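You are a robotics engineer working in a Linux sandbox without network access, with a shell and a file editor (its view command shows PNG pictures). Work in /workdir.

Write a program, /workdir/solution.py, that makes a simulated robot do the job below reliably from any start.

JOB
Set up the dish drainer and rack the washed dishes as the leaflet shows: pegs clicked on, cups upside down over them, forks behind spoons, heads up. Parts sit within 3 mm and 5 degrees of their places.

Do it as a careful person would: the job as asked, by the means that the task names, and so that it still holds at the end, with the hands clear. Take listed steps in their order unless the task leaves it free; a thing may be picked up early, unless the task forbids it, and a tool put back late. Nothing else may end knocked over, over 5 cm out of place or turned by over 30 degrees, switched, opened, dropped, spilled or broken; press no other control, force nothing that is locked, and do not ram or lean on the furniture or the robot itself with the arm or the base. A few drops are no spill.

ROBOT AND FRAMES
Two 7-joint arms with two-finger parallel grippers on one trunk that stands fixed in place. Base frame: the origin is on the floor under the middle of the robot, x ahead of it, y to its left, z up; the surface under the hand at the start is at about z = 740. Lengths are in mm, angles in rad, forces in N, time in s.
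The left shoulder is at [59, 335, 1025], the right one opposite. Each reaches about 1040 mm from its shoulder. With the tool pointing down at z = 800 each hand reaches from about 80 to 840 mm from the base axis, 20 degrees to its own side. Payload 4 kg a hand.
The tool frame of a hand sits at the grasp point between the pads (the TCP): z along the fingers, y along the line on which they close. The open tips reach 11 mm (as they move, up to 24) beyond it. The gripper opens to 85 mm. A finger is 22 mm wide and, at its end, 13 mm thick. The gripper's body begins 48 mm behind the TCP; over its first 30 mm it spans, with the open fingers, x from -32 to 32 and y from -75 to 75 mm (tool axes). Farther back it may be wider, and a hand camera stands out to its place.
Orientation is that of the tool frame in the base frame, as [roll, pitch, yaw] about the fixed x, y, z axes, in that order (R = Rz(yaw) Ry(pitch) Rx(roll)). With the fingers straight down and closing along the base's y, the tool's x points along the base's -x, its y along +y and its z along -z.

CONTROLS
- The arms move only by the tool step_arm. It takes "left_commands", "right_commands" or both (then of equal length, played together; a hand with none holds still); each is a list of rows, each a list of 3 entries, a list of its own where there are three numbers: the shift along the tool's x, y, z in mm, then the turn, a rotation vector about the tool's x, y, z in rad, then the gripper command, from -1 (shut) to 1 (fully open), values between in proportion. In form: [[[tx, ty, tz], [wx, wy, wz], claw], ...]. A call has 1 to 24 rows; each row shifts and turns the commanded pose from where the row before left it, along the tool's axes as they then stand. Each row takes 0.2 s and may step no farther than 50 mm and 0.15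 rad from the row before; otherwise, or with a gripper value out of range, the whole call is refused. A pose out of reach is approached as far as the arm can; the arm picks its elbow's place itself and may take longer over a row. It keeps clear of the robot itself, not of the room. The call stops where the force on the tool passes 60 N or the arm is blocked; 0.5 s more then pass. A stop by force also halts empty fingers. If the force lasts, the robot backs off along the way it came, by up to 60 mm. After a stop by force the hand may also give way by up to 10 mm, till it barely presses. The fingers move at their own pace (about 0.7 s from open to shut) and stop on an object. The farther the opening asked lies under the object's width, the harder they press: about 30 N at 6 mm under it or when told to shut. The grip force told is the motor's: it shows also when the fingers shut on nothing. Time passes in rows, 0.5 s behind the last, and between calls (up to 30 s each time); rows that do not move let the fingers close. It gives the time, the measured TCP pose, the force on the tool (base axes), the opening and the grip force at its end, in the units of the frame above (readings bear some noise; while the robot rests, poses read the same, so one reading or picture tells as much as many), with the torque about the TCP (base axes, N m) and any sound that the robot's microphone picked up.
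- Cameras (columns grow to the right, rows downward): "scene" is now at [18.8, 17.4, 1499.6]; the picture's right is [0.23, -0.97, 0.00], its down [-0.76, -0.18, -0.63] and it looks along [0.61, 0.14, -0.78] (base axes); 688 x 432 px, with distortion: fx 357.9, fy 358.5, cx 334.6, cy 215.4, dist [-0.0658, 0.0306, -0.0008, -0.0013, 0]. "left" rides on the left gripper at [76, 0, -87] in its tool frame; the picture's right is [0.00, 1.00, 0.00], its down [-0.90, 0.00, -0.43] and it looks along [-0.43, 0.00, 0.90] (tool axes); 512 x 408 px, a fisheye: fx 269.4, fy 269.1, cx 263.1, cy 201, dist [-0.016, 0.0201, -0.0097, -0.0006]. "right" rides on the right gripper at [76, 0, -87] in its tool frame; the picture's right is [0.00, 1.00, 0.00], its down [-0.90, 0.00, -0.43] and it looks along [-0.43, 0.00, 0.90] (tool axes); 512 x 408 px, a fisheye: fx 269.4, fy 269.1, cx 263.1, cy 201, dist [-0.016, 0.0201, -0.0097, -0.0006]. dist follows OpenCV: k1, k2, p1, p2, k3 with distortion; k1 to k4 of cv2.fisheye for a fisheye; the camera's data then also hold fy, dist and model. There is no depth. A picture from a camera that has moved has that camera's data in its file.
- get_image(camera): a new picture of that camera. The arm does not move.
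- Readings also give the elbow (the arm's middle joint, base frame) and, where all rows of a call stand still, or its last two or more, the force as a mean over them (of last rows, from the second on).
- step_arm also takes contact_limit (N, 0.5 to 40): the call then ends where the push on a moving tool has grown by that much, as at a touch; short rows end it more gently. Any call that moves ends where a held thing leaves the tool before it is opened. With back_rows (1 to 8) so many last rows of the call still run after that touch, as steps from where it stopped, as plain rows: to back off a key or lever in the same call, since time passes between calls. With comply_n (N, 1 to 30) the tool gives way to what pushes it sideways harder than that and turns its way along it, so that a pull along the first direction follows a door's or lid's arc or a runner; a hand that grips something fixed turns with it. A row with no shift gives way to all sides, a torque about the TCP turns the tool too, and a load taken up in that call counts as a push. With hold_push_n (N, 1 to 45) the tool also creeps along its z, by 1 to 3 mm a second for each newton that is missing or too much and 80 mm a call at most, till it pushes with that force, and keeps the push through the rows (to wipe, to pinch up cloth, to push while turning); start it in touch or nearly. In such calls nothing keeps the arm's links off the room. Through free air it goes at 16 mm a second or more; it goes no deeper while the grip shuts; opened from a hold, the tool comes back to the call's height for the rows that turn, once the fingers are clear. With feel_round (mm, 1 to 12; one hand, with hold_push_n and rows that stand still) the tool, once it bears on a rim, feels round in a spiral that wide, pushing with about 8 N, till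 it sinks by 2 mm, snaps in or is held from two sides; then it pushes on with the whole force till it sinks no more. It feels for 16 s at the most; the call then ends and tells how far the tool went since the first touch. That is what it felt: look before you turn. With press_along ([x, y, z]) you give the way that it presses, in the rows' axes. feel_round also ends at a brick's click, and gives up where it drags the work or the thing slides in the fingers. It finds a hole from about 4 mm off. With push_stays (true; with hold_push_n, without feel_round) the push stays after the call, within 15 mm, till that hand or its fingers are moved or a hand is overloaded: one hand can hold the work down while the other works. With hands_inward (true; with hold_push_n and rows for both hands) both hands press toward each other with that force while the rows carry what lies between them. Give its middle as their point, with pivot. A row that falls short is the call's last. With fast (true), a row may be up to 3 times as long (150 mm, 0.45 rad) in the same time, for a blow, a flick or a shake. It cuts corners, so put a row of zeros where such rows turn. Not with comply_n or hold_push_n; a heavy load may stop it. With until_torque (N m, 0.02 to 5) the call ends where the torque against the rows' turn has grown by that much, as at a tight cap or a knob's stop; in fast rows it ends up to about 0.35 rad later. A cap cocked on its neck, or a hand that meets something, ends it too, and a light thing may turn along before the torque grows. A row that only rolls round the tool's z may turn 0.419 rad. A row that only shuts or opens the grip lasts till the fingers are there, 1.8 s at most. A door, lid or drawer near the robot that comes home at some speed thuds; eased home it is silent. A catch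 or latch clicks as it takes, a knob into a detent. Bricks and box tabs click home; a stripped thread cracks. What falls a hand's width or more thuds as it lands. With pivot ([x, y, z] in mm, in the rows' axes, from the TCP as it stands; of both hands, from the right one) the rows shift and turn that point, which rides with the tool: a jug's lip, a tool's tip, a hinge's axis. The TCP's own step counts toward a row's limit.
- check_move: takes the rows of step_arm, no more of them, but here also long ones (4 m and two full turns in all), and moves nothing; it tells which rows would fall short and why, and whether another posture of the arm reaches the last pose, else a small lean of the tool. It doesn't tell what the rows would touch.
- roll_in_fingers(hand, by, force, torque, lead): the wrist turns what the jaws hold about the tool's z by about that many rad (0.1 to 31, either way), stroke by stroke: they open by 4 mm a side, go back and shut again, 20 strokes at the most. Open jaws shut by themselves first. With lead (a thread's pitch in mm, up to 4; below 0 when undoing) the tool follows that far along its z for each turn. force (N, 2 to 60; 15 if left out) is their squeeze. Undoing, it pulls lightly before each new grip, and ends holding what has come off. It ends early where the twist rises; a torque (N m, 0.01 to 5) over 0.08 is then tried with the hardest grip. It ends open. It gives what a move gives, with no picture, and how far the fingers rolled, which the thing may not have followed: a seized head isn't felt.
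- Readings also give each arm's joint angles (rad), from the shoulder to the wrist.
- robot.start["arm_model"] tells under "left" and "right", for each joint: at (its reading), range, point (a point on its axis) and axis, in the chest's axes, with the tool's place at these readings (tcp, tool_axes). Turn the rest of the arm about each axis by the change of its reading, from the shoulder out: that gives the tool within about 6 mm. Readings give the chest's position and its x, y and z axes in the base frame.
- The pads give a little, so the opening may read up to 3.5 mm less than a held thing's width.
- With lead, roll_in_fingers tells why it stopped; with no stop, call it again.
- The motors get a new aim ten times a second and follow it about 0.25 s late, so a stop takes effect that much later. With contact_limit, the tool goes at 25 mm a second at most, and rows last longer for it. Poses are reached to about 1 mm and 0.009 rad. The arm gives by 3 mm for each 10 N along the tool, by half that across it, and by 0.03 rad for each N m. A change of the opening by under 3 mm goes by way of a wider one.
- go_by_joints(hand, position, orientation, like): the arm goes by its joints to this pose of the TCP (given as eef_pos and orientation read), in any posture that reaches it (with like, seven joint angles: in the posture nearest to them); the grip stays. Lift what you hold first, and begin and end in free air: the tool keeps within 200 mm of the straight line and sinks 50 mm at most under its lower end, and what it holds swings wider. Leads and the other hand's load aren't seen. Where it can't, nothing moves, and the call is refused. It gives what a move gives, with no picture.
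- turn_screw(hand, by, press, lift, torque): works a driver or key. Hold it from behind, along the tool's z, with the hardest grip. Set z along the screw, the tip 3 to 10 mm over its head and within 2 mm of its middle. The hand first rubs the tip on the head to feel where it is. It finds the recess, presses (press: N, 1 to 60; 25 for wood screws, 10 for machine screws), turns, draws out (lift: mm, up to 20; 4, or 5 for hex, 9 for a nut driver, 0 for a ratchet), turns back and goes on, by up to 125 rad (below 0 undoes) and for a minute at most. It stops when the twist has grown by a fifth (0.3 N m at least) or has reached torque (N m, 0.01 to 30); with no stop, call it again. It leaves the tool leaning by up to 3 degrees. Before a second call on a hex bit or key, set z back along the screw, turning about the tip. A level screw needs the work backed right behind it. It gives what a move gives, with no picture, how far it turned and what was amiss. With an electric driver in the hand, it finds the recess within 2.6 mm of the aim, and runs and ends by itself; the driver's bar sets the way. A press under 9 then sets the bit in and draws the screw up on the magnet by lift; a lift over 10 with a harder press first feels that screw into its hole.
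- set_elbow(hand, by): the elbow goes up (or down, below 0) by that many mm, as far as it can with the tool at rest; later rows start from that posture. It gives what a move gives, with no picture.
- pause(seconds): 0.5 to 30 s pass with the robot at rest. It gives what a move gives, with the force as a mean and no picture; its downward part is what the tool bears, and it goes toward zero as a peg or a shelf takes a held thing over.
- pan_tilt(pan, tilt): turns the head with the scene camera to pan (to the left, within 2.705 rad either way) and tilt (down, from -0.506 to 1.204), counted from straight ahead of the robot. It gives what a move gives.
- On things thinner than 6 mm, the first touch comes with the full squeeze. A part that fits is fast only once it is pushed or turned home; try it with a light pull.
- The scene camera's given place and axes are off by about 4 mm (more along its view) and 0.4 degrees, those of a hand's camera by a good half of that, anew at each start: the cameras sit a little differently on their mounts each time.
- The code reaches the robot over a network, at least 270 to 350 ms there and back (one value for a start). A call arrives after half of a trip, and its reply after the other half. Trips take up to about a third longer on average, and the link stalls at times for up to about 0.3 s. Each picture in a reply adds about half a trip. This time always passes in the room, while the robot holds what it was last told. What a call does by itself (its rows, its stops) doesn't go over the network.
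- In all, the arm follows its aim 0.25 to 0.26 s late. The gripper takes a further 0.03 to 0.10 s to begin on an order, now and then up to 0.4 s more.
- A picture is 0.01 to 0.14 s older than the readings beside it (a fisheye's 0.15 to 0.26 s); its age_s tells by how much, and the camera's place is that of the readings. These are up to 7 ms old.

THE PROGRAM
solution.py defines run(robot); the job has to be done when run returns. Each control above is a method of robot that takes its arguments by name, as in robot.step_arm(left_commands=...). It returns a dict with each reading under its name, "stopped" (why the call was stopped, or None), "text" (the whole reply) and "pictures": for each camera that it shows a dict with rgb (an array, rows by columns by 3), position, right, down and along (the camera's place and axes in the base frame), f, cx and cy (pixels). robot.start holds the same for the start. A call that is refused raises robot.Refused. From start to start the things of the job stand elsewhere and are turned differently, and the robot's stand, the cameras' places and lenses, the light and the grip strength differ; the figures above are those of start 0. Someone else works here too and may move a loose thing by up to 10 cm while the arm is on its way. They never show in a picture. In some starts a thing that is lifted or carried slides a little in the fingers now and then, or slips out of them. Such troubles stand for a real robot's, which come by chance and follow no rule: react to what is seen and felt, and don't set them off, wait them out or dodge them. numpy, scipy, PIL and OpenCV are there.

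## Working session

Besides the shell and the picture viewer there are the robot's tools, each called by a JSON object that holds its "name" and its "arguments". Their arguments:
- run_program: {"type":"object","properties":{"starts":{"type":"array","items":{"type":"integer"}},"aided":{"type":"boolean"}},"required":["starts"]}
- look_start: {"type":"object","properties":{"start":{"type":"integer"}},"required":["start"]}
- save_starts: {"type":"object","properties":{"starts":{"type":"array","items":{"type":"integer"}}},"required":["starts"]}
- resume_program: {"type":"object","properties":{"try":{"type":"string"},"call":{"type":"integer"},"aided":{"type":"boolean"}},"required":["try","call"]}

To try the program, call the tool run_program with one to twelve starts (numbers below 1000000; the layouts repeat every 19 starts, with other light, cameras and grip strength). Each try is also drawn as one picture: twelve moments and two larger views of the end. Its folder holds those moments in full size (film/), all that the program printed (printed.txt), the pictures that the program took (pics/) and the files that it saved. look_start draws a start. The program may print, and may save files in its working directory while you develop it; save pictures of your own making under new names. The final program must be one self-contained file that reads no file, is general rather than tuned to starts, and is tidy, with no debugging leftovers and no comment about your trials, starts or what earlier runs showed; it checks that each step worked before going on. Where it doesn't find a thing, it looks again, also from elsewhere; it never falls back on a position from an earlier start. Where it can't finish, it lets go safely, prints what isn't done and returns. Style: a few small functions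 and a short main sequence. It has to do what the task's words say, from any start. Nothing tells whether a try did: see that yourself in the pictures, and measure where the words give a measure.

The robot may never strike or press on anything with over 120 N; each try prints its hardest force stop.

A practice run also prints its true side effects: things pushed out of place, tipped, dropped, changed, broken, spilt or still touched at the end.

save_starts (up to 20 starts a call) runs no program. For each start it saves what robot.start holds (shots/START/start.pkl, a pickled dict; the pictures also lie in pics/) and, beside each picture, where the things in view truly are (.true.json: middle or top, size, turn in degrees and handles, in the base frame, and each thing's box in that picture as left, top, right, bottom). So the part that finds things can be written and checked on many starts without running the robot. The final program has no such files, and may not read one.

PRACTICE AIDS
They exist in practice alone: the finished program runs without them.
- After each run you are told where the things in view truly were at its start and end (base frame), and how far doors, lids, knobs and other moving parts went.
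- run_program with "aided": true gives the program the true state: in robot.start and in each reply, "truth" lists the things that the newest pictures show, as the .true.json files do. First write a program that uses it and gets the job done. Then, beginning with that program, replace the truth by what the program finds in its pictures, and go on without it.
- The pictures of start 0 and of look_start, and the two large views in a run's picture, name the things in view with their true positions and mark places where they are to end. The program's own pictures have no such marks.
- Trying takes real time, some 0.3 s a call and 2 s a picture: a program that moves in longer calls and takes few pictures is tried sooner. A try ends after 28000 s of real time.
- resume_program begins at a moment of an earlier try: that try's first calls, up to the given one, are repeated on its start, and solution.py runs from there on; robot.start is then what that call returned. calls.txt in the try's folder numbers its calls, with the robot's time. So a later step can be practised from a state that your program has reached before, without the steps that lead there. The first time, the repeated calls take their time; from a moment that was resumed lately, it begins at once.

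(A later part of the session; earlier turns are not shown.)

```bash
cd /workdir; cat src/f_scene.py; cat src/b_models.py
```

```text
# ---------------------------------------------------------------- keeping track of the things

GROUPS = [[PLATE], [CUP], [HOLDER], CUTLERY, [PEG], [RACK]]
HEAD_VIEWS = [(0.1, 0.82), (0.45, 0.85), (-0.35, 0.85), (0.1, 0.6), (0.1, 1.1)]
STUD_VIEWS = [(-16, -50, 70, 55, 300), (-66, -100, 70, 0, 230), (-166, 100, 35, 0, 230), (-66, 0, -70, 0, 340),
              (-66, 50, -70, 40, 230)]
SEARCH_VIEWS = [(0, 60), (70, 0), (-70, 0), (0, 5), (60, 55), (-60, 55)]


class Scene:
    """The robot and what it knows of the things on the table."""

    def __init__(self, robot):
        self.robot = robot
        self.arms = [Arm(robot, side) for side in ('left', 'right')]
        self.things, self.lost, self.spots, self.homes = [], [], [], []
        self.handled = self.head_view = None
        self.head_error = np.eye(4)

    def the(self, kind):
        return next((thing for thing in self.things if thing.kind is kind), None)

    def others(self, *these):
        return [thing for thing in self.things if thing not in these]

    def loose(self, near=0.0, within=np.inf):
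        return [thing for thing in self.others(*[arm.load for arm in self.arms])
                if not thing.placed and norm(thing.middle - near) < within]

    def riders(self):
        """The drainer and all that has its place on it."""
        return [thing for thing in self.things if thing.placed and thing.kind not in (LEAFLET, REST)]

    def lose(self, thing):
        self.things.remove(thing)
        self.lost.append(thing)

    def head_picture(self, view=HEAD_VIEWS[0], arm=None):
        if view != self.head_view:
            self.robot.pan_tilt(pan=view[0], tilt=view[1])
            self.head_view = view
        data = self.robot.get_image(camera='scene')['pictures']['scene']
        return Picture(data, camera_pose(data) @ self.head_error, arm and (arm.shape, arm.pose))


def group_of(kind):
    return next(group for group in GROUPS if kind in group)


def park(scene, *arms):
    for arm in arms:
        pose = hand_pose((200, 560 * arm.outward, TABLE + 340), 45 * arm.outward, 0)
        if gap(arm.pose, pose)[0] > 30:
            travel(arm, pose, scene.things)


def view_of(arm, point, azimuth, lean, distance):
    """A tool pose from which the hand's camera looks at the point; the azimuth counts from the shoulder's view."""
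    x, y, _ = point - arm.shoulder
    pose = hand_pose(point, np.degrees(np.arctan2(y, x)) + azimuth, lean)
    return raised(arm, shift(*point - moved(pose @ arm.camera, (0, 0, distance))) @ pose, 0, 150)


def find_drainer(scene):
    for view in HEAD_VIEWS:
        picture = scene.head_picture(view)
        find_things(picture, [[DRAINER]], scene.things)
        if scene.things:
            drainer = scene.the(DRAINER)
            scene.things.append(Thing(LEAFLET, find_leaflet(picture, drainer).pose, placed=True))
            drainer.placed = True
            return picture
    raise Trouble('the drainer is nowhere to be seen')


def calibrate(scene, head_picture):
    """Finds how the cameras sit and where the drainer stands, from pictures of its studs."""
    drainer, sightings = scene.the(DRAINER), []
    for number, arm in enumerate(scene.arms):
        for x, y, azimuth, lean, distance in STUD_VIEWS:
            point = moved(drainer.pose, (x, y * arm.outward, STUD_TOP))
            with contextlib.suppress(Trouble):
                travel(arm, view_of(arm, point, azimuth * arm.outward, lean, distance), scene.things)
                picture = arm.look()
                sightings += [(number, picture, *spot) for spot in stud_spots(picture, drainer)]
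        park(scene, arm)

    def misses(x):
        stand, errors = drainer.pose @ twist([x[0], x[1], 0, 0, 0, x[2]]), x[3:].reshape(2, 9)
        pixels = [picture.project(moved(stand, top), shift(*errors[number, 6:]) @ picture.pose @ twist(errors[number, :6]))
                  - pixel for number, picture, top, pixel in sightings]
        return np.r_[np.ravel(pixels), (0.25 * errors / np.repeat([4, 0.4, 1.5], 3)).ravel()]

    result = least_squares(misses, np.zeros(21), loss='soft_l1', f_scale=0.4)
    result = least_squares(misses, result.x, loss='cauchy', f_scale=0.6)
    if len(sightings) < 16 or np.median(np.abs(result.fun)) > 0.6:
        raise Trouble('the studs do not show clearly')
    drainer.pose = drainer.pose @ twist([*result.x[:2], 0, 0, 0, result.x[2]])
    for arm, error in zip(scene.arms, result.x[3:].reshape(2, 9)):
        arm.camera, arm.bias, arm.pose = arm.camera @ twist(error[:6]), error[6:], shift(*error[6:]) @ arm.pose
    seen = fit_standing(head_picture, DRAINER, drainer.pose, [], 25, 2).pose
    slack = np.array([4, 4, 10, 0.4, 0.4, 0.4])
    start = refine([head_picture], DRAINER, seen, head_picture.pose, slack, []).pose
    scene.head_error = inv(head_picture.pose) @ drainer.pose @ inv(start) @ head_picture.pose


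def review(scene, picture, things):
    """Fits the things anew where the picture shows them well, and gives up as lost those that are gone."""
    for thing in things:
        others, grain = scene.others(thing), picture.pixel_size(thing.middle)
        in_view = picture.outline(thing.kind.shape, thing.pose, others)[2]
        if in_view < 0.3:
            continue
        fit, kind = best_reading(picture, thing.kind, thing.pose, others, 14, 8)
        if in_view < 0.55:
            if fit.match > 0.7 and kind is thing.kind and grain < min(2, thing.grain / 3):
                thing.pose, thing.grain = fit.pose, 3 * grain
        elif fit.match < (0.5 if in_view > 0.8 and not thing.fallen else 0.35):
            scene.lose(thing)
        elif grain < 1.5 * thing.grain or gap(thing.pose, fit.pose)[0] > 4 * grain:
            thing.kind, thing.pose, thing.grain = kind, fit.pose, grain if grain < 2 else np.inf


def look_at(scene, point, azimuth, lean, distance):
    """A picture of the point from the hand on its side."""
    right = int(point[1] < 0)
    park(scene, scene.arms[1 - right])
    travel(scene.arms[right], view_of(scene.arms[right], point, azimuth, lean, distance), scene.things)
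    return scene.arms[right].look()


def look_closely(scene):
    """Shows a hand's camera the things that only the head has seen. Stray cutlery may lie askew and is sought anew."""
    for thing in scene.loose():
        if scene.homes and thing.kind in CUTLERY and thing.grain == np.inf:
            scene.lose(thing)
    for thing in sorted(scene.loose(), key=lambda thing: -thing.middle[1]):
        if thing in scene.things and thing.grain == np.inf:
            with contextlib.suppress(Trouble):
                picture = look_at(scene, thing.middle, 0, 20, 300)
                review(scene, picture, [other for other in scene.loose() if picture.pixel_size(other.middle) < 2])
            if thing in scene.things and thing.grain == np.inf:
                scene.lose(thing)


def review_cutlery(scene, pictures, things):
    """Gives up as lost the pieces that, seen from several sides, do not lie as they seemed to from one."""
    for thing in things:
        fits = [(refine(pictures, kind, thing.pose, shift(*thing.middle), PLANAR, scene.others(thing)), kind) for kind in CUTLERY]
        fit, kind = max(fits, key=lambda item: item[0].match)
        if fit.match > 0.7 and fit.in_view > 0.5:
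            thing.kind, thing.pose = kind, fit.pose
        elif fit.in_view > 0.5:
            scene.lose(thing)


def look_for(scene, group, point):
    """Looks round the point from three sides for the missing things of the group, however they may lie."""
    point, pictures = np.r_[point[:2], TABLE + 30], []
    for azimuth, lean in SEARCH_VIEWS:
        with contextlib.suppress(Trouble):
            pictures.append(look_at(scene, point, azimuth, lean, 330))
            review(scene, pictures[-1], scene.loose(point, 200))
        if len(pictures) == 3:
            review_cutlery(scene, pictures, [thing for thing in scene.loose(point, 170) if thing.kind in CUTLERY])
            break
    while len(pictures) == 3 and missing(group, scene.things):
        thing = find_fallen(pictures, group, point, scene.things)
        if not thing:
            break
        scene.things.append(thing)


def look_for_lost(scene, searches=5):
    while scene.lost and searches:
        thing = scene.lost.pop()
        if missing(group_of(thing.kind), scene.things):
            look_for(scene, group_of(thing.kind), thing.middle)
            searches -= 1


def move_drainer(scene, motion):
    for thing in scene.riders():
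        thing.pose = motion @ thing.pose


def follow_drainer(scene, picture, reach=12, angle=3, least=0.0):
    """Fits the drainer together with what stands firmly on it, and tells whether the fit holds.
    If it does, and is off by more than least, all on the drainer moves along."""
    drainer = scene.the(DRAINER)
    firm = [thing for thing in scene.riders() if thing.kind not in (PLATE, FORK, SPOON)]
    whole = replace(DRAINER, shape=Assembly([(thing.kind.shape, inv(drainer.pose) @ thing.pose) for thing in firm]))
    spans = PLANAR * np.repeat([reach, angle], 3)
    fit = track(picture, whole, drainer.pose, shift(*drainer.middle), spans, scene.others(*firm))
    if fit.match > 0.5 and fit.in_view > 0.08 and np.dot(gap(fit.pose, drainer.pose), (1, 2)) > least:
        move_drainer(scene, fit.pose @ inv(drainer.pose))
    return fit.match > 0.5 or fit.in_view < 0.08


def follow_stud(scene, picture, place):
    """Corrects the drainer's pose by the stud at the place, if that shows."""
    top = moved(scene.the(DRAINER).pose, (*place[:2, 3], STUD_TOP))
    pixel = stud_spot(picture, top)
    if pixel is not None:
        move_drainer(scene, shift(*picture.point_at(pixel, top) - top))


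def drainer_has_moved(scene, picture):
    """Looks for the drainer far and wide in a picture of the head's."""
    before = scene.the(DRAINER).pose
    follow_drainer(scene, picture, 105, 30, 9)
    return scene.the(DRAINER).pose is not before


def survey(scene):
    """Looks from one place after another till all things are found."""
    for view in HEAD_VIEWS:
        park(scene, *scene.arms)
        picture = scene.head_picture(view)
        drainer_has_moved(scene, picture)
        review(scene, picture, scene.loose())
        look_for_lost(scene)
        for mishaps in (False, False, True):
            find_things(picture, GROUPS, scene.things, mishaps)
        look_closely(scene)
        look_for_lost(scene)
        if not any(missing(group, scene.things) for group in GROUPS):
            return


def sweep(scene, kind):
    """Goes over the whole table with the hands' cameras, for things of the kind."""
    for y, x in itertools.product((130, 400, -130, -400), (-150, 120)):
        if missing(group_of(kind), scene.things):
            look_for(scene, group_of(kind), moved(scene.the(DRAINER).pose, (x, y, 0)))


def cutlery_rest(things):
    """The rest, which lies under the row of cutlery."""
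    row = np.array([[*thing.middle[:2], heading(thing.pose)] for thing in things if thing.kind in CUTLERY] or [[0, 0, 0]])
    return Thing(REST, shift(*row.mean(0)[:2], TABLE) @ turn(z=np.median(row[:, 2])), placed=True)


def table_spots(things):
    """Places among the things, which are surely on the table."""
    hull = ConvexHull([thing.middle[:2] for thing in things]).equations
    spots = [spot for spot in WORK_AREA if (spot[:2] % 40 < 20).all() and (hull @ (*spot[:2], 1)).max() < -15]
    return spots + [np.r_[thing.middle[:2], TABLE] for thing in things]


# ---------------------------------------------------------------- the things
# The drainer's frame has its origin on the table under its middle, x to the back and y to the left.

FLOOR = 8.0
STUDS = [(-66.0, y) for y in (120, 40, -40, -120)]
STUD_TOP = 17.0
RACK_PLACE = shift(48, 74, FLOOR)
HOLDER_PLACE = shift(48, -86, FLOOR)
DOWELS = [(x, y) for x in (-32, 32) for y in (-64, -32, 0, 32, 64)]
CELLS = [(x, y) for x in (13.75, -13.75) for y in (34.3, 0, -34.3)]


def walls(xs, ys, top, thick=3):
    return ([box((x - thick * (x == xs[1]), x + thick * (x == xs[0])), ys, (0, top)) for x in xs]
            + [box(xs, (y - thick * (y == ys[1]), y + thick * (y == ys[0])), (0, top)) for y in ys])


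def drainer_shape():
    tall, low = ((14.6, 81.4), (-143.6, -28.4), 23), ((5.5, 90.5), (-2.5, 150.5), 12)
    solids = [box((-110, 110), (-165, 165), (0, FLOOR))] + walls((-110, 110), (-165, 165), 18)
    solids += walls(*tall) + walls(*low) + [cone(4, FLOOR, 4, STUD_TOP, x, y) for x, y in STUDS]
    rim = [((x, -153, 18), (x, 153, 18)) for x in (-110, 110)] + [((-98, y, 18), (98, y, 18)) for y in (-165, 165)]
    studs = [line for x, y in STUDS for line in loop(ring(4, STUD_TOP, x, y))]
    return Shape(solids, rim + studs + rectangle(*tall))


def leaflet_shape():
    outline = loop([(0, -210, 4), (0, 210, 4), (153, 210, 264), (153, -210, 264)])
    return Shape([np.r_[box((0, 170), (-210, 210), (0,)), box((153, 170), (-210, 210), (264,))]], outline)


def rest_shape():
    rails = [box((x, x + 10), (-127, 127), (0, 14)) for x in (-72, 0)]
    return Shape(rails + [box((-62, 0), (y, y + 10), (0, 10)) for y in (-126, 116)])


def rack_shape():
    bars = [((x - 6, x + 6), (-72, 72), (0, 12)) for x in (-32, 32)]
    bars += [((-26, 26), (y - 6, y + 6), (0, 12)) for y in (-66, 66)]
    dowels = [(2.5, 12, 2.5, 76, x, y) for x, y in DOWELS]
    lines = rectangle((-38, 38), (-72, 72), 12) + rectangle((-26, 26), (-60, 60), 12)
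    return Shape([box(*bar) for bar in bars] + [cone(*dowel) for dowel in dowels], lines, dowels)


def holder_shape():
    outside = (-29, 29), (-53, 53), (0, 78)
    mouths = [line for x, y in CELLS for line in rectangle((x - 12.3, x + 12.3), (y - 15.7, y + 15.7), 78)]
    return Shape([box(*outside)], box_edges(*outside) + mouths)


def round_shape(profile, circles=()):
    """A turned shape from its profile of (radius, height); the circles show as edges besides its outline."""
    flanks = [(*low, *high, 0, 0) for low, high in zip(profile, profile[1:])]
    normals = [(0, -1)] + [(z1 - z0, r0 - r1) for r0, z0, r1, z1, _, _ in flanks] + [(0, 1)]
    rims = [(*corner, normals[i:i + 2]) for i, corner in enumerate(profile)]
    lines = [line for circle in circles for line in loop(ring(*circle, count=72))]
    return Shape([cone(*flank) for flank in flanks], lines, flanks, rims)


def cutlery_shape(head, outline, depth):
    """The handle's end is the origin; z runs up to the head and y across the width."""
    handle = (-4, 4), (-5.7, 5.7), (0, 93)
    neck = [((0, y, 95), (0, y, 113)) for y in (-3, 3)]
    slab = np.r_[[(x, y, z) for x in (-depth / 2, depth / 2) for _, y, z in head]]
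    solids = [box(*handle), box((-1.5, 1.5), (-3, 3), (93, 114)), slab]
    return Shape(solids, box_edges(*handle) + neck + outline)


def fork_shape():
    sides = [[(0, s * 3, 113.5), (0, s * 10.5, 120.5), (0, s * 10.5, 128), (0, s * 9.3, 155)] for s in (-1, 1)]
    outline = [line for side in sides for line in zip(side, side[1:])]
    outline += [((0, y - 1.4, 127.7), (0, y + 1.4, 127.7)) for y in (-5.85, 0, 5.85)]
    return cutlery_shape(sides[0] + sides[1], outline, 0.6)


def spoon_shape():
    bowl = [(0, 13 * y, 134.5 + 20.5 * z) for y, z, _ in ring(1, 0)]
    return cutlery_shape(bowl, loop(bowl), 3)


def plate_shape():
    inner, outer = ring(49, 12.5, count=16), ring(64.5, 20.5, count=16)
    sectors = np.stack([inner, outer, np.roll(inner, 1, 0), np.roll(outer, 1, 0)], 1)
    solids = [cone(40, 0, 49, 14)] + [np.r_[sector, sector + (0, 0, 1.5)] for sector in sectors]
    return Shape(solids, rims=[(62, 20.6, [(-1, 1)]), (64.5, 23, [(1, -1)])])


@dataclass(eq=False)
class Kind:
    """A sort of thing. Stances are the ways it stands ready, mishaps the ways it may lie after a fall;
    each is a pose over the table with the range of headings to look for."""
    name: str
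    count: int
    colour: str
    shape: Shape
    stances: list
    mishaps: list = field(default_factory=list)


UPRIGHT = np.eye(4)
ROUND, HALF_TURN, FULL_TURN = (0, 1), (-90, 90), (-180, 180)
FLAT = shift(-77.5, 0, 4) @ turn(y=90)
CUP_OVER = shift(z=72) @ turn(x=180)
PEG_LYING = shift(-30, 0, 11) @ turn(y=95)
HOLDER_LYING = shift(-39, 0, 29) @ turn(y=90)
ON_REST = shift(z=14) @ FLAT
DRAINER = Kind('drainer', 1, 'grey', drainer_shape(), [(UPRIGHT, (-48, 49))])
LEAFLET = Kind('leaflet', 1, 'pale', leaflet_shape(), [])
REST = Kind('cutlery rest', 1, 'beech', rest_shape(), [])
PLATE = Kind('plate', 4, 'white', plate_shape(), [(UPRIGHT, ROUND)])
CUP = Kind('cup', 4, 'blue', round_shape([(21.2, 0), (23.2, 2.8), (28.9, 72)], [(21.2, 0), (25.9, 72)]),
           [(UPRIGHT, ROUND), (CUP_OVER, ROUND)], [(shift(-36, 0, 22) @ turn(y=84.8), FULL_TURN)])
HOLDER = Kind('cutlery holder', 1, 'pale', holder_shape(), [(UPRIGHT, HALF_TURN)], [(HOLDER_LYING, FULL_TURN)])
FORK = Kind('fork', 3, 'pale', fork_shape(), [(ON_REST, (-45, 46))], [(FLAT, FULL_TURN)])
SPOON = Kind('spoon', 3, 'pale', spoon_shape(), FORK.stances, FORK.mishaps)
CUTLERY = [FORK, SPOON]
PEG = Kind('peg', 4, 'pale', round_shape([(11, 0), (9.6, 12), (8, 12.7), (6.3, 54), (3.1, 60)], [(8, 12.7)]),
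           [(UPRIGHT, ROUND)], [(PEG_LYING, FULL_TURN)])
RACK = Kind('plate rack', 1, 'beech', rack_shape(), [(UPRIGHT, HALF_TURN)])
TURNED = [PLATE, CUP, PEG]


@dataclass(eq=False)
class Thing:
    """grain is the size of a pixel in the best picture of the thing."""
    kind: Kind
    pose: np.ndarray
    placed: bool = False
    grain: float = np.inf
    fallen: bool = False

    @property
    def middle(self):
        return moved(self.pose, self.kind.shape.middle)


def finger_tip(opening):
    """How far the finger tips reach beyond the TCP."""
    return np.sqrt(57.15 ** 2 - (opening / 2 - 5.5) ** 2) - 33.0


@functools.lru_cache(maxsize=None)
def hand_shape(*openings):
    """The gripper with its camera and wrist in the tool frame, with fingers at each of the openings."""
    solids = [np.r_[box((-20, 20), (-13, 13), (-48,)), box((-32, 32), (-41, 41), (-78, -95))],
              cone(38, -150, 38, -95), cone(42, -310, 42, -150), box((-57, -35), (-18, 18), (-120, -81)),
              box((35, 98), (-18, 18), (-117, -89)), box((30, 83), (-48, 48), (-173, -147))]
    for opening, side in itertools.product(openings, (-1, 1)):
        tip, half = finger_tip(opening), opening / 2
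        knuckle = np.interp(opening, [0, 40, 85], [55, 60, 61]), np.interp(opening, [0, 40, 85], [-63, -73, -87])

        def plate(width, *corners):
            return [(x, side * y, z) for x in (-width, width) for y, z in corners]
        solids += [plate(11, (half, tip), (half + 9.5, tip), (half + 13, tip - 6), (half + 13, tip - 38),
                         (half, tip - 38)),
                   plate(17, (half + 2, tip - 38), (half + 13, tip - 30), (half + 37, tip - 33),
                         (knuckle[0] + 7, knuckle[1]), (knuckle[0], knuckle[1] - 7), (8, -80))]
    return Shape(solids)
```

```bash
cd /workdir; cat dev/exp_lean.py; echo ------; cat dev/tail.py; echo -----; cat /tmp/t21.py
```

```text
def _look3(s):
    rep = _S['rep'] = s.robot.get_image(camera=s.side)
    return _keep(Picture(rep['pictures'][s.side], s.pose @ s.camera, (s.shape, s.pose)), s.side, s)
Arm.look = _look3
def _t(thing):
    c = [t for t in _S['rep'].get('truth', []) if t['name'] == thing.kind.name and norm(np.array(t['centre']) - thing.middle) < 25]
    if not c: return 'none'
    t = min(c, key=lambda t: norm(np.array(t['centre']) - thing.middle))
    return f"{moved(inv(_S['scene'].the(HOLDER).pose), np.array(t['centre']))[:2] - _S['place'][:2, 3]} t{t.get('tilt')}"
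def _cl(w): return float(w / 42.5 - 1)
def experiment(sc):
    fill(sc, STEPS[1], STEPS[1].places[0])
    step = STEPS[5]; place = _S['place'] = step.places[0]
    step.tolerance = (15, 15)
    fill(sc, step, place)
    thing = [t for t in sc.things if t.kind is SPOON and t.placed][0]; thing.placed = False
    eye, arm = sc.arms
    holder = sc.the(HOLDER); goal0 = holder.pose @ place
    pose = hand_pose(goal0[:3, 3] + (0, 0, 125), heading(holder.pose) - 90, 75)
    pose = shift(*pose[:3, 3] - moved(pose @ eye.camera, (0, 0, 230))) @ pose
    travel(eye, pose, sc.things + [hand_as_thing(arm.shape, arm.pose)])
    grasp = arm.grasp
    for v in 'ABEABEABEABE':
        target = nearest_like(SPOON, thing.pose, arm.pose @ inv(grasp.pose)) @ grasp.pose
        arm.go(target @ shift(z=-20), within=1)
        close_on(arm, thing, grasp, target)
        goal = nearest_like(SPOON, holder.pose @ place, thing.pose)
        arm.go(shift(z=8) @ goal @ inv(arm.held)); arm.go(shift(z=82) @ goal @ inv(arm.held))
        pics = [arm.look(), eye.look()]
        others = sc.others(thing) + [hand_as_thing(arm.shape, arm.pose)]
        pads = arm.pose @ shift(z=finger_tip(11.4) - 5); before = thing.pose
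        start = search(pics[1], SPOON, thing.pose, pads, np.array([3, 0, 3, 0, 6, 0]), others)
        fit = refine(pics, SPOON, start, pads, np.array([3, 1, 3, .5, 4, .5]), others)
        thing.pose, arm.held = fit.pose, inv(arm.pose) @ fit.pose
        _log('  two', _fit(fit, before, pads), _t(thing))
        tool = goal @ inv(arm.held)
        arm.go(shift(z=82) @ tool, within=.7); arm.go(shift(z=8) @ tool, within=.7, touch=6)
        seat(arm, shift(z=8) @ tool, tool, step, 0)
        out = [untwist(inv(goal) @ thing.pose).round(1).tolist()]
        eye.look(); out.append(_t(thing)); arm.load = None
        if v == 'E': arm.step([arm.row(np.array([0, 0, 0.9])), arm.still, arm.still])
        if v in 'BE':
            for w in (9.1, 12.2, 15.3):
                arm.jaws(w)
                if w > 10: eye.look(); out += [round(arm.opening, 1), _t(thing)]
        arm.jaws(18.5); arm.wait(3); eye.look(); out.append(_t(thing))
        arm.go(arm.pose @ shift(z=-BACK_OFF), stride=15)
        check_place(sc, arm, thing, step, place)
        _log('  TRIAL', v, *out, _t(thing))
    park(sc, eye)
------


# ================= development tail
import pickle as _pk, time as _time, base64 as _b64, traceback as _tb
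np.set_printoptions(suppress=True, precision=1, linewidth=200)
_KINDS = {k.name: k for k in (DRAINER, LEAFLET, REST, PLATE, CUP, HOLDER, FORK, SPOON, PEG, RACK)}
_S = {'calls': 0, 'time': 0.0, 'scene': None, 'pic': 0}
_LOG = []
def _log(*a): _LOG.append(' '.join(map(str, [f"[{_S['calls']} {_S['time']:.0f}s]", *a])).replace('np.float64', '').replace('array', '') + '\n'); open('log.txt', 'a').write(_LOG[-1])
class _Cap(Exception): pass
class _Proxy:
    def __init__(s, r): s.r = r; s.start = r.start; s.Refused = r.Refused
    def __getattr__(s, name):
        def call(**k):
            if _S['time'] > _S.get('until', 1e9): _S['until'] = 1e9; raise _Cap()
            rep = getattr(s.r, name)(**k); _S['calls'] += 1; _S['time'] = rep.get('time_s', _S['time'])
            extra = {a: (np.round(b, 2) if a == 'press_along' else b) for a, b in k.items() if 'commands' not in a} if name == 'step_arm' else {}
            extra_text = [l for l in rep['text'].split('\n') if any(w in l.lower() for w in ('sound', 'click', 'thud', 'felt', 'feel', 'sank', 'slid', 'heard'))]
            if (rep.get('stopped') and 'as much as was asked' not in rep['stopped']) or [l for l in extra_text if 'stopped' not in l] or __import__('sys')._getframe(2).f_code.co_name == 'press_home': _log('   ~', name, extra, (rep.get('stopped') or '').split(';')[0][-60:], [l for l in extra_text if 'stopped' not in l], *[(np.array(rep[a.side + '_eef_pos']) - _S['tg'], np.array(rep[a.side + '_wrist_force'])) for a in _S['scene'].arms if a.side + '_commands' in k and 'tg' in _S])
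            if 'hold_push_n' in extra and _VERBOSE: print(rep['text'])
            return rep
        return call
def _state(sc):
    return dict(things=[(t.kind.name, t.pose, t.placed, t.grain, t.fallen) for t in sc.things], spots=sc.spots, homes=[(t.kind.name, t.pose) for t in sc.homes], head=sc.head_error,
                arms=[(a.camera, a.bias, a.claw, sc.things.index(a.load) if a.load in sc.things else None, a.held) for a in sc.arms], grasps=[a.grasp and (a.grasp.pose, a.grasp.width, a.grasp.opening, a.grasp.release) for a in sc.arms], calls=_S['calls'])
def _restore(sc, st):
    sc.things = [Thing(_KINDS[n], *r) for n, *r in st['things']]; sc.spots = st['spots']; sc.homes = [Thing(_KINDS[n], p) for n, p in st['homes']]; sc.head_error = st['head']; _S['calls'] = st['calls'] + 1
    for a, (a.camera, a.bias, a.claw, i, a.held) in zip(sc.arms, st['arms']):
        a.load = None if i is None else sc.things[i]; a.read(sc.robot.start)
    for a, g in zip(sc.arms, st.get('grasps', ())): a.grasp = g and Grasp(*g)
def _keep(pic, side, arm=None):
    _S['pic'] += 1; pic.calls = _S['calls']
    import sys
    d = dict(pic.data); d['rgb'] = cv2.imencode('.png', d['rgb'])[1]
    _pk.dump(dict(data=d, pose=pic.pose, side=side, tool=arm and arm.pose, opening=arm and arm.opening, state=_state(_S['scene']),
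                  where=[sys._getframe(i).f_code.co_name for i in (2, 3, 4)]), open(f"p{_S['calls']:04d}.pkl", 'wb'))
    return pic
_glide = Arm.glide
def _glide2(s, target, stride=30.0, touch=None):
    r = _glide(s, target, stride, touch)
    if r and (touch != 4 or s.load and s.load.kind is PEG): _log('   touch' if touch == 4 else '   STOP', s.side, 'at', s.pose[:3, 3], 'rel', untwist(inv(target) @ s.pose), 'F', s.force, 'open', round(s.opening, 1))
    return r
Arm.glide = _glide2
_look = Arm.look
Arm.look = lambda s: _keep(_look(s), s.side, s)
_head = Scene.head_picture
Scene.head_picture = lambda s, view=HEAD_VIEWS[0], arm=None: _keep(_head(s, view, arm), 'scene', arm)
def _wrap(name, before=None, after=None):
    f = globals()[name]
    def g(*a, **k):
        b = before and before(*a, **k); t = _time.time()
        r = f(*a, **k)
        after and after(r, b, _time.time() - t, *a, **k)
        return r
    globals()[name] = g
def _desc(t): return f"{t.kind.name}@{t.middle.round()}"
_ls = least_squares
def least_squares(*a, **k):
    r = _S['ls'] = _ls(*a, **k); return r
_wrap('calibrate', None, lambda r, b, t, sc, p: _log('calib', len(_S['ls'].fun), round(np.sqrt(np.mean(_S['ls'].fun[:-18] ** 2)), 2), _S['ls'].x[:3], [round(norm(a.bias), 1) for a in sc.arms], untwist(sc.head_error), 'tray', sc.things[0].pose[:2, 3], round(heading(sc.things[0].pose), 2)))
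_wrap('survey', None, lambda r, b, t, sc: _log('survey', len(sc.things), f'{t:.0f}s'))
def _gi(k, g): return next(i for i, h in enumerate(grasps_of(k, True)) if np.allclose(h.pose, g.pose))
_wrap('plan_for', None, lambda r, b, t, *a: _log('PLAN', *((_desc(r.thing), r.arm.side, 'grasp', _gi(r.thing.kind, r.grasp), f'cost {r.cost:.1f}', 'stop' * (r.stop is not None), r.taker and _gi(r.thing.kind, r.taker[1])) if r else ['none']), f'{t:.0f}s'))
_wrap('clearing_plan', None, lambda r, b, t, *a: _log('CLEARING', r and (_desc(r.thing), r.arm.side, _gi(r.thing.kind, r.grasp), r.stop[:3, 3]), f'{t:.0f}s'))
_wrap('review_cutlery', lambda sc, p, th: [(t, t.kind) for t in th], lambda r, b, t, sc, p, th: b and _log('  multi', *[k.name + ':' + ('GONE' if x not in sc.things else 'ok' + '!' * (x.kind is not k)) for x, k in b]))
_wrap('finger_on', None, lambda r, b, t, sc, th: _log('NUDGE', _desc(th), r[0].side, round(r[1].cost, 1), *[w for x, w in _S['slides'] if x is th][:1]))
_wrap('slides', None, lambda r, b, t, sc, th: (_S.update(slides=r), _log('  slides', len(r), f'{t:.0f}s')))
_wrap('find_fallen', lambda pics, *a: _pk.dump(dict(calls=[p.calls for p in pics], kind=a[0][0].name, point=a[1], state=_state(_S['scene'])), open(f"ff{_S['calls']:04d}_{len(a[2])}.pkl", 'wb')), lambda r, b, t, pics, k, pt, th: _log('FALLEN', k[0].name, 'near', pt.round(), '->', r and (_desc(r), 'up', r.pose[2, :3].round(2).tolist()), f'{t:.0f}s'))
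_wrap('review', lambda sc, p, th: [(t, t.kind, t.pose) for t in th], lambda r, b, t, sc, p, th: _log('  review', *[f"{k.name[:5]}:" + ('GONE' if x not in sc.things else '-' if x.pose is q else f'{gap(q, x.pose)[0]:.1f}' + '!' * (x.kind is not k)) for x, k, q in b]))
_wrap('close_on', None, lambda r, b, t, arm, th, g, tg: _log('  closed', round(arm.opening, 1), 'of', g.width, 'slide', untwist(arm.held @ g.settling @ g.pose), 'F', arm.force))
def _fit(r, b, f): return f'{untwist(inv(f) @ r.pose @ inv(b) @ f)} match {r.match:.2f} view {r.in_view:.2f}'
_wrap('check_load', lambda sc, arm, p: arm.load.pose, lambda r, b, t, sc, arm, p: _log('  load', _fit(_S['fit'], b, arm.pose), f'open {arm.opening:.1f}'))
_wrap('follow_drainer', lambda sc, *a: sc.things[0].pose, lambda r, b, t, sc, *a: _log('  head' if len(a) > 1 else '  host', _fit(_S['fit'], b, b), 'now', sc.things[0].pose[:2, 3], round(heading(sc.things[0].pose), 2), f'{t:.0f}s'))
_wrap('follow_stud', lambda sc, *a: sc.things[0].pose, lambda r, b, t, sc, *a: _log('  stud', (sc.things[0].pose - b)[:2, 3]))
_wrap('track', None, lambda r, b, t, *a: _S.update(fit=r))
_wrap('check_place', lambda sc, a, th, st, pl: th.pose, lambda r, b, t, sc, a, th, st, pl: _log('  place', _fit(_S['fit'], sc.the(st.host).pose @ pl, sc.the(st.host).pose @ shift(*pl[:3, 3])), 'dr', moved(b, th.kind.shape.middle) - th.middle))
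_wrap('seat', lambda arm, ab, tg, k, n: (_S.update(tg=tg[:3, 3]), _S['calls'])[1], lambda r, b, t, arm, ab, tg, k, n: _log('  seat', r, 'calls', _S['calls'] - b, 'to', arm.pose[:3, 3] - tg[:3, 3], f'{gap(arm.pose, tg)[1]:.1f}deg F', arm.force))
def _checkpoint(sc): _pk.dump(_state(sc), open(f"ck{_S['calls']:04d}.pkl", 'wb')); _log('checkpoint', f"real {_time.time() - _T0:.0f}s mem {__import__('resource').getrusage(0).ru_maxrss // 1024}")
_wrap('fill', lambda sc, *a: _checkpoint(sc))
_wrap('clear_hands', lambda sc: _log('CLEAR', [(a.load and a.load.kind.name, round(a.opening, 1), a.pose[:3, 3]) for a in sc.arms]))
_take = take
_RNG = np.random.default_rng()
def take(sc, arm, thing, grasp):
    _take(sc, arm, thing, grasp)
    if thing.kind.name.split()[-1] in _DROP and not thing.fallen and _S.pop('fresh', _ONLY):
        _DROP.remove(thing.kind.name.split()[-1])
        to = (sc.things[0].middle - thing.middle)[:2]; to = to / norm(to) * _RNG.uniform(0, 70)
        up = shift(*to, max(100 - height_of(bodies_at(arm, arm.pose)), 0)) @ arm.pose
        arm.glide(shift(z=up[2, 3] - arm.pose[2, 3]) @ arm.pose)
        a, tilt = _RNG.uniform(0, 6.3), _RNG.uniform(0, 1) * {CUP: 60, HOLDER: 45}.get(thing.kind, 25)
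        arm.glide(nudged(up, shift(*up[:3, 3]), [0, 0, 0, tilt * np.cos(a), tilt * np.sin(a), 0]))
        _log('DROP', _desc(thing), f'tilt {tilt:.0f}')
        arm.jaws(85); arm.wait(3)
        if thing.kind is PLATE: arm.glide(arm.pose @ shift(z=-40))
        arm.jaws(0); raise Trouble('dropped on purpose')
_T0 = _time.time()
_print = print
def print(*a): _log('!!', *a, 'fit', _S.get('fit') and (round(_S['fit'].match, 2), round(_S['fit'].in_view, 2)))
def run(robot):
    proxy = _Proxy(robot)
    if _RESUME:
        proxy.start = dict(robot.pause(seconds=0.5))
        dummy = dict(position=np.array([0, 0, 1500.]), right=[0, -1, 0], down=[-1, 0, 0], along=[0, 0, -1], rgb=np.zeros((50, 50, 3), np.uint8), f=100, fy=100, cx=25, cy=25, dist=[0] * 5, model='p')
        proxy.start['pictures'] = dict(left=dummy, right=dummy)
    sc = _S['scene'] = Scene(proxy)
    try:
        if _RESUME: _restore(sc, _pk.loads(_b64.b64decode(_RESUME)))
        else: prepare(sc)
        if not sc.the(REST): sc.things.append(cutlery_rest(sc.things))
        n = 0
        if 'experiment' in globals(): experiment(sc)
        while _ONLY and _DROP:
            kind = next(k for k in _KINDS.values() if k.name.endswith(_DROP[0])); left = len(_DROP)
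            try:
                thing = _RNG.choice([t for t in sc.loose() if t.kind is kind and not t.fallen]); sc.handled = thing
                arm, grasp = next(iter(costs_at(itertools.product(sc.arms, grasps_of(kind, False)), kind, thing.pose, sc.others(thing), True)))
                take(sc, arm, thing, grasp)
            except (Trouble, StopIteration, ValueError) as e:
                print(e); _DROP[:] = _DROP[len(_DROP) == left:]
                with contextlib.suppress(Trouble):
                    clear_hands(sc); look_for_lost(sc)
        for step in STEPS:
            for place in step.places[:_FEW.count(step.kind.name.split()[-1]) or int(step.kind in (RACK, HOLDER)) if _FEW else 9]:
                if any(t.placed and t.kind is step.kind and norm(t.pose[:3, 3] - (sc.the(step.host).pose @ place)[:3, 3]) < 10 for t in sc.things): continue
                if n < _COUNT and step.kind.name not in _SKIP and not _ONLY and _S['time'] < _CAPS[1]:
                    n += 1; _S['fresh'] = True; _S['until'] = _S['time'] + _CAPS[0]
                    try: fill(sc, step, place); _S['until'] = 1e9
                    except (Trouble, _Cap) as e:
                        _log('!! FAILED', repr(e)); _S['until'] = 1e9
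                        if step.kind in (RACK, HOLDER): _SKIP.extend(s.kind.name for s in STEPS if s.host is step.kind)
                        with contextlib.suppress(Trouble): clear_hands(sc)
        _checkpoint(sc)
        clear_hands(sc)
        _log('FINISHED')
    except Exception:
        _log(_tb.format_exc()[-700:])
    open('log.txt', 'w').write(''.join(_LOG)); _print(''.join(l for l in _LOG if any(w in l for w in ('FAILED', 'FINI', 'Trace')))[-700:])
-----
import sys,re; sys.path.insert(0,'/workdir/dev')
from lib import *
def cases():
    for run in ('037_start39','037_start40','037_start44','039_start39','039_start40','039_start44','039_start45'):
        for l in open(f'runs/{run}/log.txt'):
            c=int(l[1:].split()[0]) if l[0]=='[' else 0
            m=re.search(r'TRUTH after \w (\w+).*cell \[ *(\S+) +(\S+) *\] tilt (\d+)',l)
            if m: yield run,c,FORK,float(m[2]),int(m[4])
            m=re.search(r'TRIAL.*\[ *(\S+) +(\S+) *\] t(\d+)$',l.strip())
            if m: yield run,c,SPOON,float(m[1]),int(m[3])
if __name__=='__main__':
  E={}
  for run,c,kind,x,tilt in cases():
    p=shot(f'runs/{run}/p{c:04d}.pkl'); H=[t for t in p.things if t.kind is HOLDER][0]
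    t=min([t for t in p.things if t.kind is kind and t.pose[2,2]>.9],key=lambda t:norm(t.middle-p.rec['tool'][:3,3])+100*t.placed)
    cell=min(CELLS,key=lambda c:norm(moved(H.pose,(*c,80))-t.middle)); goal=H.pose@shift(*cell,4); o=[x for x in p.things if x is not t]
    true=tilt*np.sign(x); out=[]
    for name,f in dict(a=lambda:track(p,kind,goal,goal,np.array([4,1,0,10,11,0]),o),
                       b=lambda:track(p,kind,goal,goal@shift(z=74),np.array([9,9,0,0,0,0]),o),
                       ).items():
        t0=time.time(); fit=f()
        if name=='b':
            F=fit.pose@shift(z=74)
            s=search(p,kind,fit.pose,F,np.array([1.5,1.5,0,10,11,0]),o); fit=refine([p],kind,s,F,np.array([1,1,.1,3,3,.2]),o)
        v=untwist(inv(goal)@fit.pose); mid=moved(inv(goal)@fit.pose,(0,0,77.5))
        out.append(f'{name}: {v[4]:5.1f} roll {v[3]:4.1f} mid {mid[0]:5.1f} m{fit.match:.2f} {time.time()-t0:.1f}s'); E.setdefault((name,kind.name),[]).append(v[4]-true)
    print(run[-7:],c,kind.name,f'true {true:5.1f} {x:5.1f} |',' | '.join(out),flush=True)
  for k,v in E.items(): print(k,np.mean(v).round(2),np.std(v).round(2),np.abs(v).max().round(1))
```

```bash
cd /workdir; cat dev/ed.py; cat /tmp/t10.py; cat dev/lib.py; cat dev/dry.py; sed -n 1,80p src/a_geometry.py
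```

```text
def sub(f,a,b,c=1):
    s=open(f).read(); assert s.count(a)>=1,(f,a); open(f,'w').write(s.replace(a,b) if c==0 else s.replace(a,b,c))
import sys; sys.path.insert(0,'/workdir/dev')
from lib import *
for run in ('030_start22','030_start9','030_start16','033_start31','033_start36','033_start27','033_start32'):
    out=[]
    for f in sorted(glob.glob(f'runs/{run}/p0*.pkl')):
        d=load(f)
        if d['side']!='scene' and d['where'][0] in ('take',):
            p=shot(f); t=p.load
            if t and t.kind in CUTLERY:
                o=[x for x in p.things if x is not t]; pads=d['tool']@shift(z=finger_tip(11.4)-5)
                ks=(t.kind,FORK if t.kind is SPOON else SPOON); r=[]
                for k0 in ks:
                    t.pose=d['tool']@p.held
                    t.pose=track(p,k0,t.pose,pads,np.array([9,.5,9,.5,12,.5]),o).pose
                    a,b=(refine([p],k,t.pose,shift(*t.middle),np.ones(6),o).match for k in ks); r.append(a-b)
                out.append(f"{f[-7:-4]}{t.kind.name[0]} {r[0]:+.2f}{r[1]:+.2f}")
    print(run,' | '.join(out),flush=True)
import glob,pickle,json,time,sys
_src=''.join(open(f).read() for f in sorted(glob.glob('/workdir/src/[a-y]_*.py')))
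open('/workdir/dev/_main.py','w').write(_src)
from _main import *
np.set_printoptions(suppress=True,linewidth=170,precision=2)
def load(f): return pickle.load(open(f,'rb'))
def save(f,im): cv2.imwrite(f,np.ascontiguousarray(im[...,::-1]))
def grid(ims,n):
    ims=list(ims)
    while len(ims)%n: ims.append(ims[0]*0)
    return np.vstack([np.hstack(ims[i:i+n]) for i in range(0,len(ims),n)])
def overlay(pic,things,s=2,others=None,spacing=2.5):
    im=cv2.resize(pic.data['rgb'],None,fx=s,fy=s,interpolation=cv2.INTER_CUBIC)
    for t in [t for t in things if t.kind is not REST]:
        P,_,_=pic.outline(t.kind.shape,t.pose,[o for o in (things if others is None else others) if o is not t],spacing)
        col={'fork':(255,0,0),'spoon':(0,0,255),'peg':(255,0,255)}.get(t.kind.name,(0,255,0))
        for u,v in (pic.project(P)+.5)*s-.5: cv2.circle(im,(int(round(u)),int(round(v))),0 if s<1.3 else 1,col,-1)
    return im
def truth(i):
    seen={}
    for c in ('scene','left','right'):
        for t in json.load(open(f'/workdir/shots/{i}/pics/000_{c}.true.json'))['things']: seen[(t['name'],tuple(t['centre']))]=t
    return list(seen.values())
KINDS={k.name:k for k in (DRAINER,LEAFLET,REST,PLATE,CUP,HOLDER,FORK,SPOON,PEG,RACK)}
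class Fake:
    Refused=KeyError
    def __init__(s,i=0): s.start=load(f'/workdir/shots/{i}/start.pkl')
def things_of(st): return [Thing(KINDS[n],*r) for n,*r in st['things']]
def shot(f):
    d=load(f); d['data']['rgb']=cv2.imdecode(d['data']['rgb'],1)
    p=Picture(d['data'],d['pose'],d['tool'] is not None and (hand_shape(int(np.clip(round(d['opening']),0,85))),d['tool']) or None)
    p.rec=d; p.things=things_of(d['state']); p.load=p.held=None
    if d['side']!='scene':
        a=d['state']['arms'][d['side']=='right']
        if a[3] is not None: p.load=p.things[a[3]]; p.held=a[4]; p.load.pose=d['tool']@a[4]
    return p
"""Kinematic dry run: python dev/dry.py 0 1 2 ..."""
from lib import *
import _main as M, traceback, os
V=os.environ.get('V')
def layout(i):
    f=f'out/layout{i}.pkl'
    if os.path.exists(f): return [Thing(KINDS[n],p,pl) for n,p,pl in load(f)]
    T=[]; st=load(f'shots/{i}/start.pkl'); cut=[]
    for t in truth(i):
        x,y,z=t['centre']; n=t['name']; b=shift(x,y,TABLE)
        if n=='dish drainer': T.insert(0,Thing(DRAINER,b@turn(z=(t['yaw']+180)%180-90),True))
        elif n=='plate rack': T.append(Thing(RACK,b@turn(z=t['yaw']+90)))
        elif n=='cutlery holder': T.append(Thing(HOLDER,b@turn(z=t['yaw']+90)))
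        elif n=='small plate': T.append(Thing(PLATE,b))
        elif n=='juice cup': T.append(Thing(CUP,b@CUP.stances[t['tilt']>90][0]))
        elif n in('fork','spoon'): cut.append(Thing(KINDS[n],b@turn(z=t['yaw']-90)@ON_REST))
    cut.sort(key=lambda t:-t.middle[1])
    if len(cut)==5: cut.append(Thing(SPOON,shift(*cut[4].middle-cut[3].middle)@cut[4].pose))
    T+=cut; p=Picture(st['pictures']['scene'],camera_pose(st['pictures']['scene']))
    T.append(Thing(LEAFLET,find_leaflet(p,T[0]).pose,True))
    find_things(p,[[PEG]],T)
    pickle.dump([(t.kind.name,t.pose,t.placed) for t in T],open(f,'wb')); return T
class Sim:
    class Refused(Exception): pass
    def __init__(s,i):
        s.start=load(f'shots/{i}/start.pkl'); s.r={k:v for k,v in s.start.items() if k!='pictures'}; s.r.update(stopped=None,text='snap'); s.t=0; s.low=99; s.cross=0
    def set(s,a,pose,j):
        s.r[a.side+'_eef_pos']=pose[:3,3]; s.r[a.side+'_orientation']=Rotation.from_matrix(pose[:3,:3]).as_euler('xyz'); s.r[a.side+'_joint angles']=j
    def step_arm(s,**k):
        a=s.sc.arms['right_commands' in k]; pose=a.pose; j=a.joints
        for t,w,c in k[a.side+'_commands']:
            s.t+=.2
            if any(t) or any(w):
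                new=pose@twist([*t,*np.degrees(w)]); J,_=a.postures(new)
                ok=((J>JOINT_LOW-[1,0,1,0,1,0,1])&(J<JOINT_HIGH+[1,0,1,0,1,0,1])).all(1)
                d=np.where(ok,np.abs((J-j+np.pi)%(2*np.pi)-np.pi).sum(1),99)
                if d.min()>2.5: print('   fell short',a.side,new[:3,3],d.min(),j); break
                pose,j=new,J[d.argmin()]
        s.set(a,pose,j); s.r[a.side+'_opening']=(c+1)*42.5 if c>-1 else s.width; s.t+=1; return dict(s.r)
    def go_by_joints(s,hand,position,orientation,like):
        a=s.sc.arms[hand=='right']; pose=shift(*position); pose[:3,:3]=Rotation.from_euler('xyz',orientation).as_matrix()
        s.t+=np.abs(np.array(like)-a.joints).max()/.3+1; s.cross+=like[5]*a.joints[5]<0; s.set(a,pose,np.array(like)); return dict(s.r)
def patch():
    M.Arm.look=lambda s:None
    M.check_head=M.follow_stud=M.inspect=M.drainer_has_moved=M.Scene.head_picture=lambda *a,**k:None
    M.follow_drainer=lambda *a:True
    M.recover=lambda sc:setattr(sc.handled,'pose',STOP[0])
    def cl(sc,arm,p):
        if arm.load.kind is PLATE and not getattr(arm.load,'tilted',0):
            arm.load.tilted=1; arm.load.pose=arm.pose@arm.held
    M.check_load=cl
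    def cp(sc,a,t,st,pl): t.pose=sc.the(st.host).pose@pl; return 0
    M.check_place=cp
    co=M.close_on
    def c2(arm,t,g,tg): arm.robot.width=g.width; t.tilted=0; co(arm,t,g,tg)
    M.close_on=c2
    def st(arm,ab,t,step,n): arm.go(t); return True
    M.seat=st
    pf=M.plan_for
    def p2(*a):
        r=pf(*a)
        if not r: return r
        STOP[0]=r.stop; LOG.append(f"{r.thing.kind.name[-4:]}:{r.arm.side[0]}{gi(r.thing.kind,r.grasp)}{'>%d'%gi(r.thing.kind,r.taker[1]) if r.taker else '+' if r.stop is not None else ''}={r.cost:.0f}"); return r
    M.plan_for=p2
LOG=[]; STOP=[None]
def gi(k,g): return next(i for i,h in enumerate(grasps_of(k,True)) if np.allclose(h.pose,g.pose))
def dry(i):
    sim=Sim(i); sc=sim.sc=Scene(sim); sc.things=layout(i); sc.things.append(cutlery_rest(sc.things)); sc.spots=table_spots(sc.things); t0=time.time(); LOG.clear(); fails=[]
    park(sc,*sc.arms)
    for step in STEPS:
        for place in step.places:
            loose=[t for t in sc.loose() if t.kind is step.kind]
            if not loose: sc.things.append(Thing(step.kind,sc.the(step.host).pose@place,True)); continue
            if os.environ.get('K') and step.kind.name not in os.environ['K'].split(','): loose[0].pose,loose[0].placed=sc.the(step.host).pose@place,True; continue
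            try:
                for _ in range(3):
                    M.deliver(sc,step,place)
                    if M.is_filled(sc,step,place,0): break
                else: raise Trouble('stopovers')
            except Trouble as e:
                fails.append(f"{step.kind.name}[{[p is place for p in step.places].index(True)}] {e} in {[f.name for f in traceback.extract_tb(e.__traceback__)[2:]]}")
                pickle.dump(dict(things=[(t.kind.name,t.pose,t.placed) for t in sc.things],arms=[(a.pose,a.joints,a.opening,a.load and sc.things.index(a.load),a.held) for a in sc.arms]),open(f'out/fail{i}_{len(fails)}.pkl','wb'))
                t=next((a.load for a in sc.arms if a.load),loose[0])
                for a in sc.arms:
                    a.load=None; pose=hand_pose((200,560*a.outward,TABLE+340),45*a.outward,0); sim.set(a,pose,a.posture([pose],weight=0)[0]); a.read(sim.r)
                t.pose,t.placed=sc.the(step.host).pose@place,True
    print(f'== {i} tray {sc.things[0].middle[:2].round()} {heading(sc.things[0].pose):.0f} sim {sim.t:.0f}s cross {sim.cross} real {time.time()-t0:.0f}s', ' '.join(LOG) if V else '', *['\n     FAIL '+f for f in fails],flush=True)
if __name__=='__main__':
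    patch()
    for i in sys.argv[1:]: dry(int(i))
"""Sets up the dish drainer and racks the dishes in the order of the leaflet.

Every thing is a small geometric model. The head camera finds the models on the table, the
hand cameras fit them exactly (on the table, in the fingers and in their places), and a planner
picks grasps that are in reach and clear of the other things. Lengths are in mm, angles in degrees
(joints in rad), poses are 4 x 4 matrices in the base frame.
"""
import contextlib
import functools
import itertools
from dataclasses import dataclass, field, replace

import cv2
import numpy as np
from scipy.ndimage import gaussian_filter
from scipy.optimize import least_squares
from scipy.spatial import ConvexHull
from scipy.spatial.transform import Rotation

TABLE = 740.0
inv = np.linalg.inv
norm = np.linalg.norm


class Trouble(Exception):
    """A step did not go as planned."""


class Shortfall(Trouble):
    """An arm could not reach a pose."""


# ---------------------------------------------------------------- poses

def shift(x=0.0, y=0.0, z=0.0):
    pose = np.eye(4)
    pose[:3, 3] = x, y, z
    return pose


def twist(vector):
    """The pose of a shift (first three entries) and a rotation vector in degrees (last three)."""
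    pose = shift(*vector[:3])
    pose[:3, :3] = cv2.Rodrigues(np.radians(np.array(vector[3:], float)))[0]
    return pose


def untwist(pose):
    return np.r_[pose[:3, 3], Rotation.from_matrix(pose[:3, :3]).as_rotvec(degrees=True)]


def turn(x=0.0, y=0.0, z=0.0):
    return twist([0, 0, 0, x, y, z])


def spin(axis, angles):
    """Rotation matrices about the y (1) or z (2) axis."""
    i, j = (axis + 1) % 3, (axis + 2) % 3
    matrices = np.zeros(np.shape(angles) + (3, 3))
    matrices[..., axis, axis] = 1
    matrices[..., i, i] = matrices[..., j, j] = np.cos(angles)
    matrices[..., j, i], matrices[..., i, j] = np.sin(angles), -np.sin(angles)
    return matrices


def moved(pose, points):
    return np.asarray(points, float) @ pose[:3, :3].T + pose[:3, 3]


def gap(first, second):
    """Distance and angle between two poses."""
    vector = untwist(inv(first) @ second)
    return norm(vector[:3]), norm(vector[3:])


def between(first, second, share):
    return first @ twist(share * untwist(inv(first) @ second))


def heading(pose):
```

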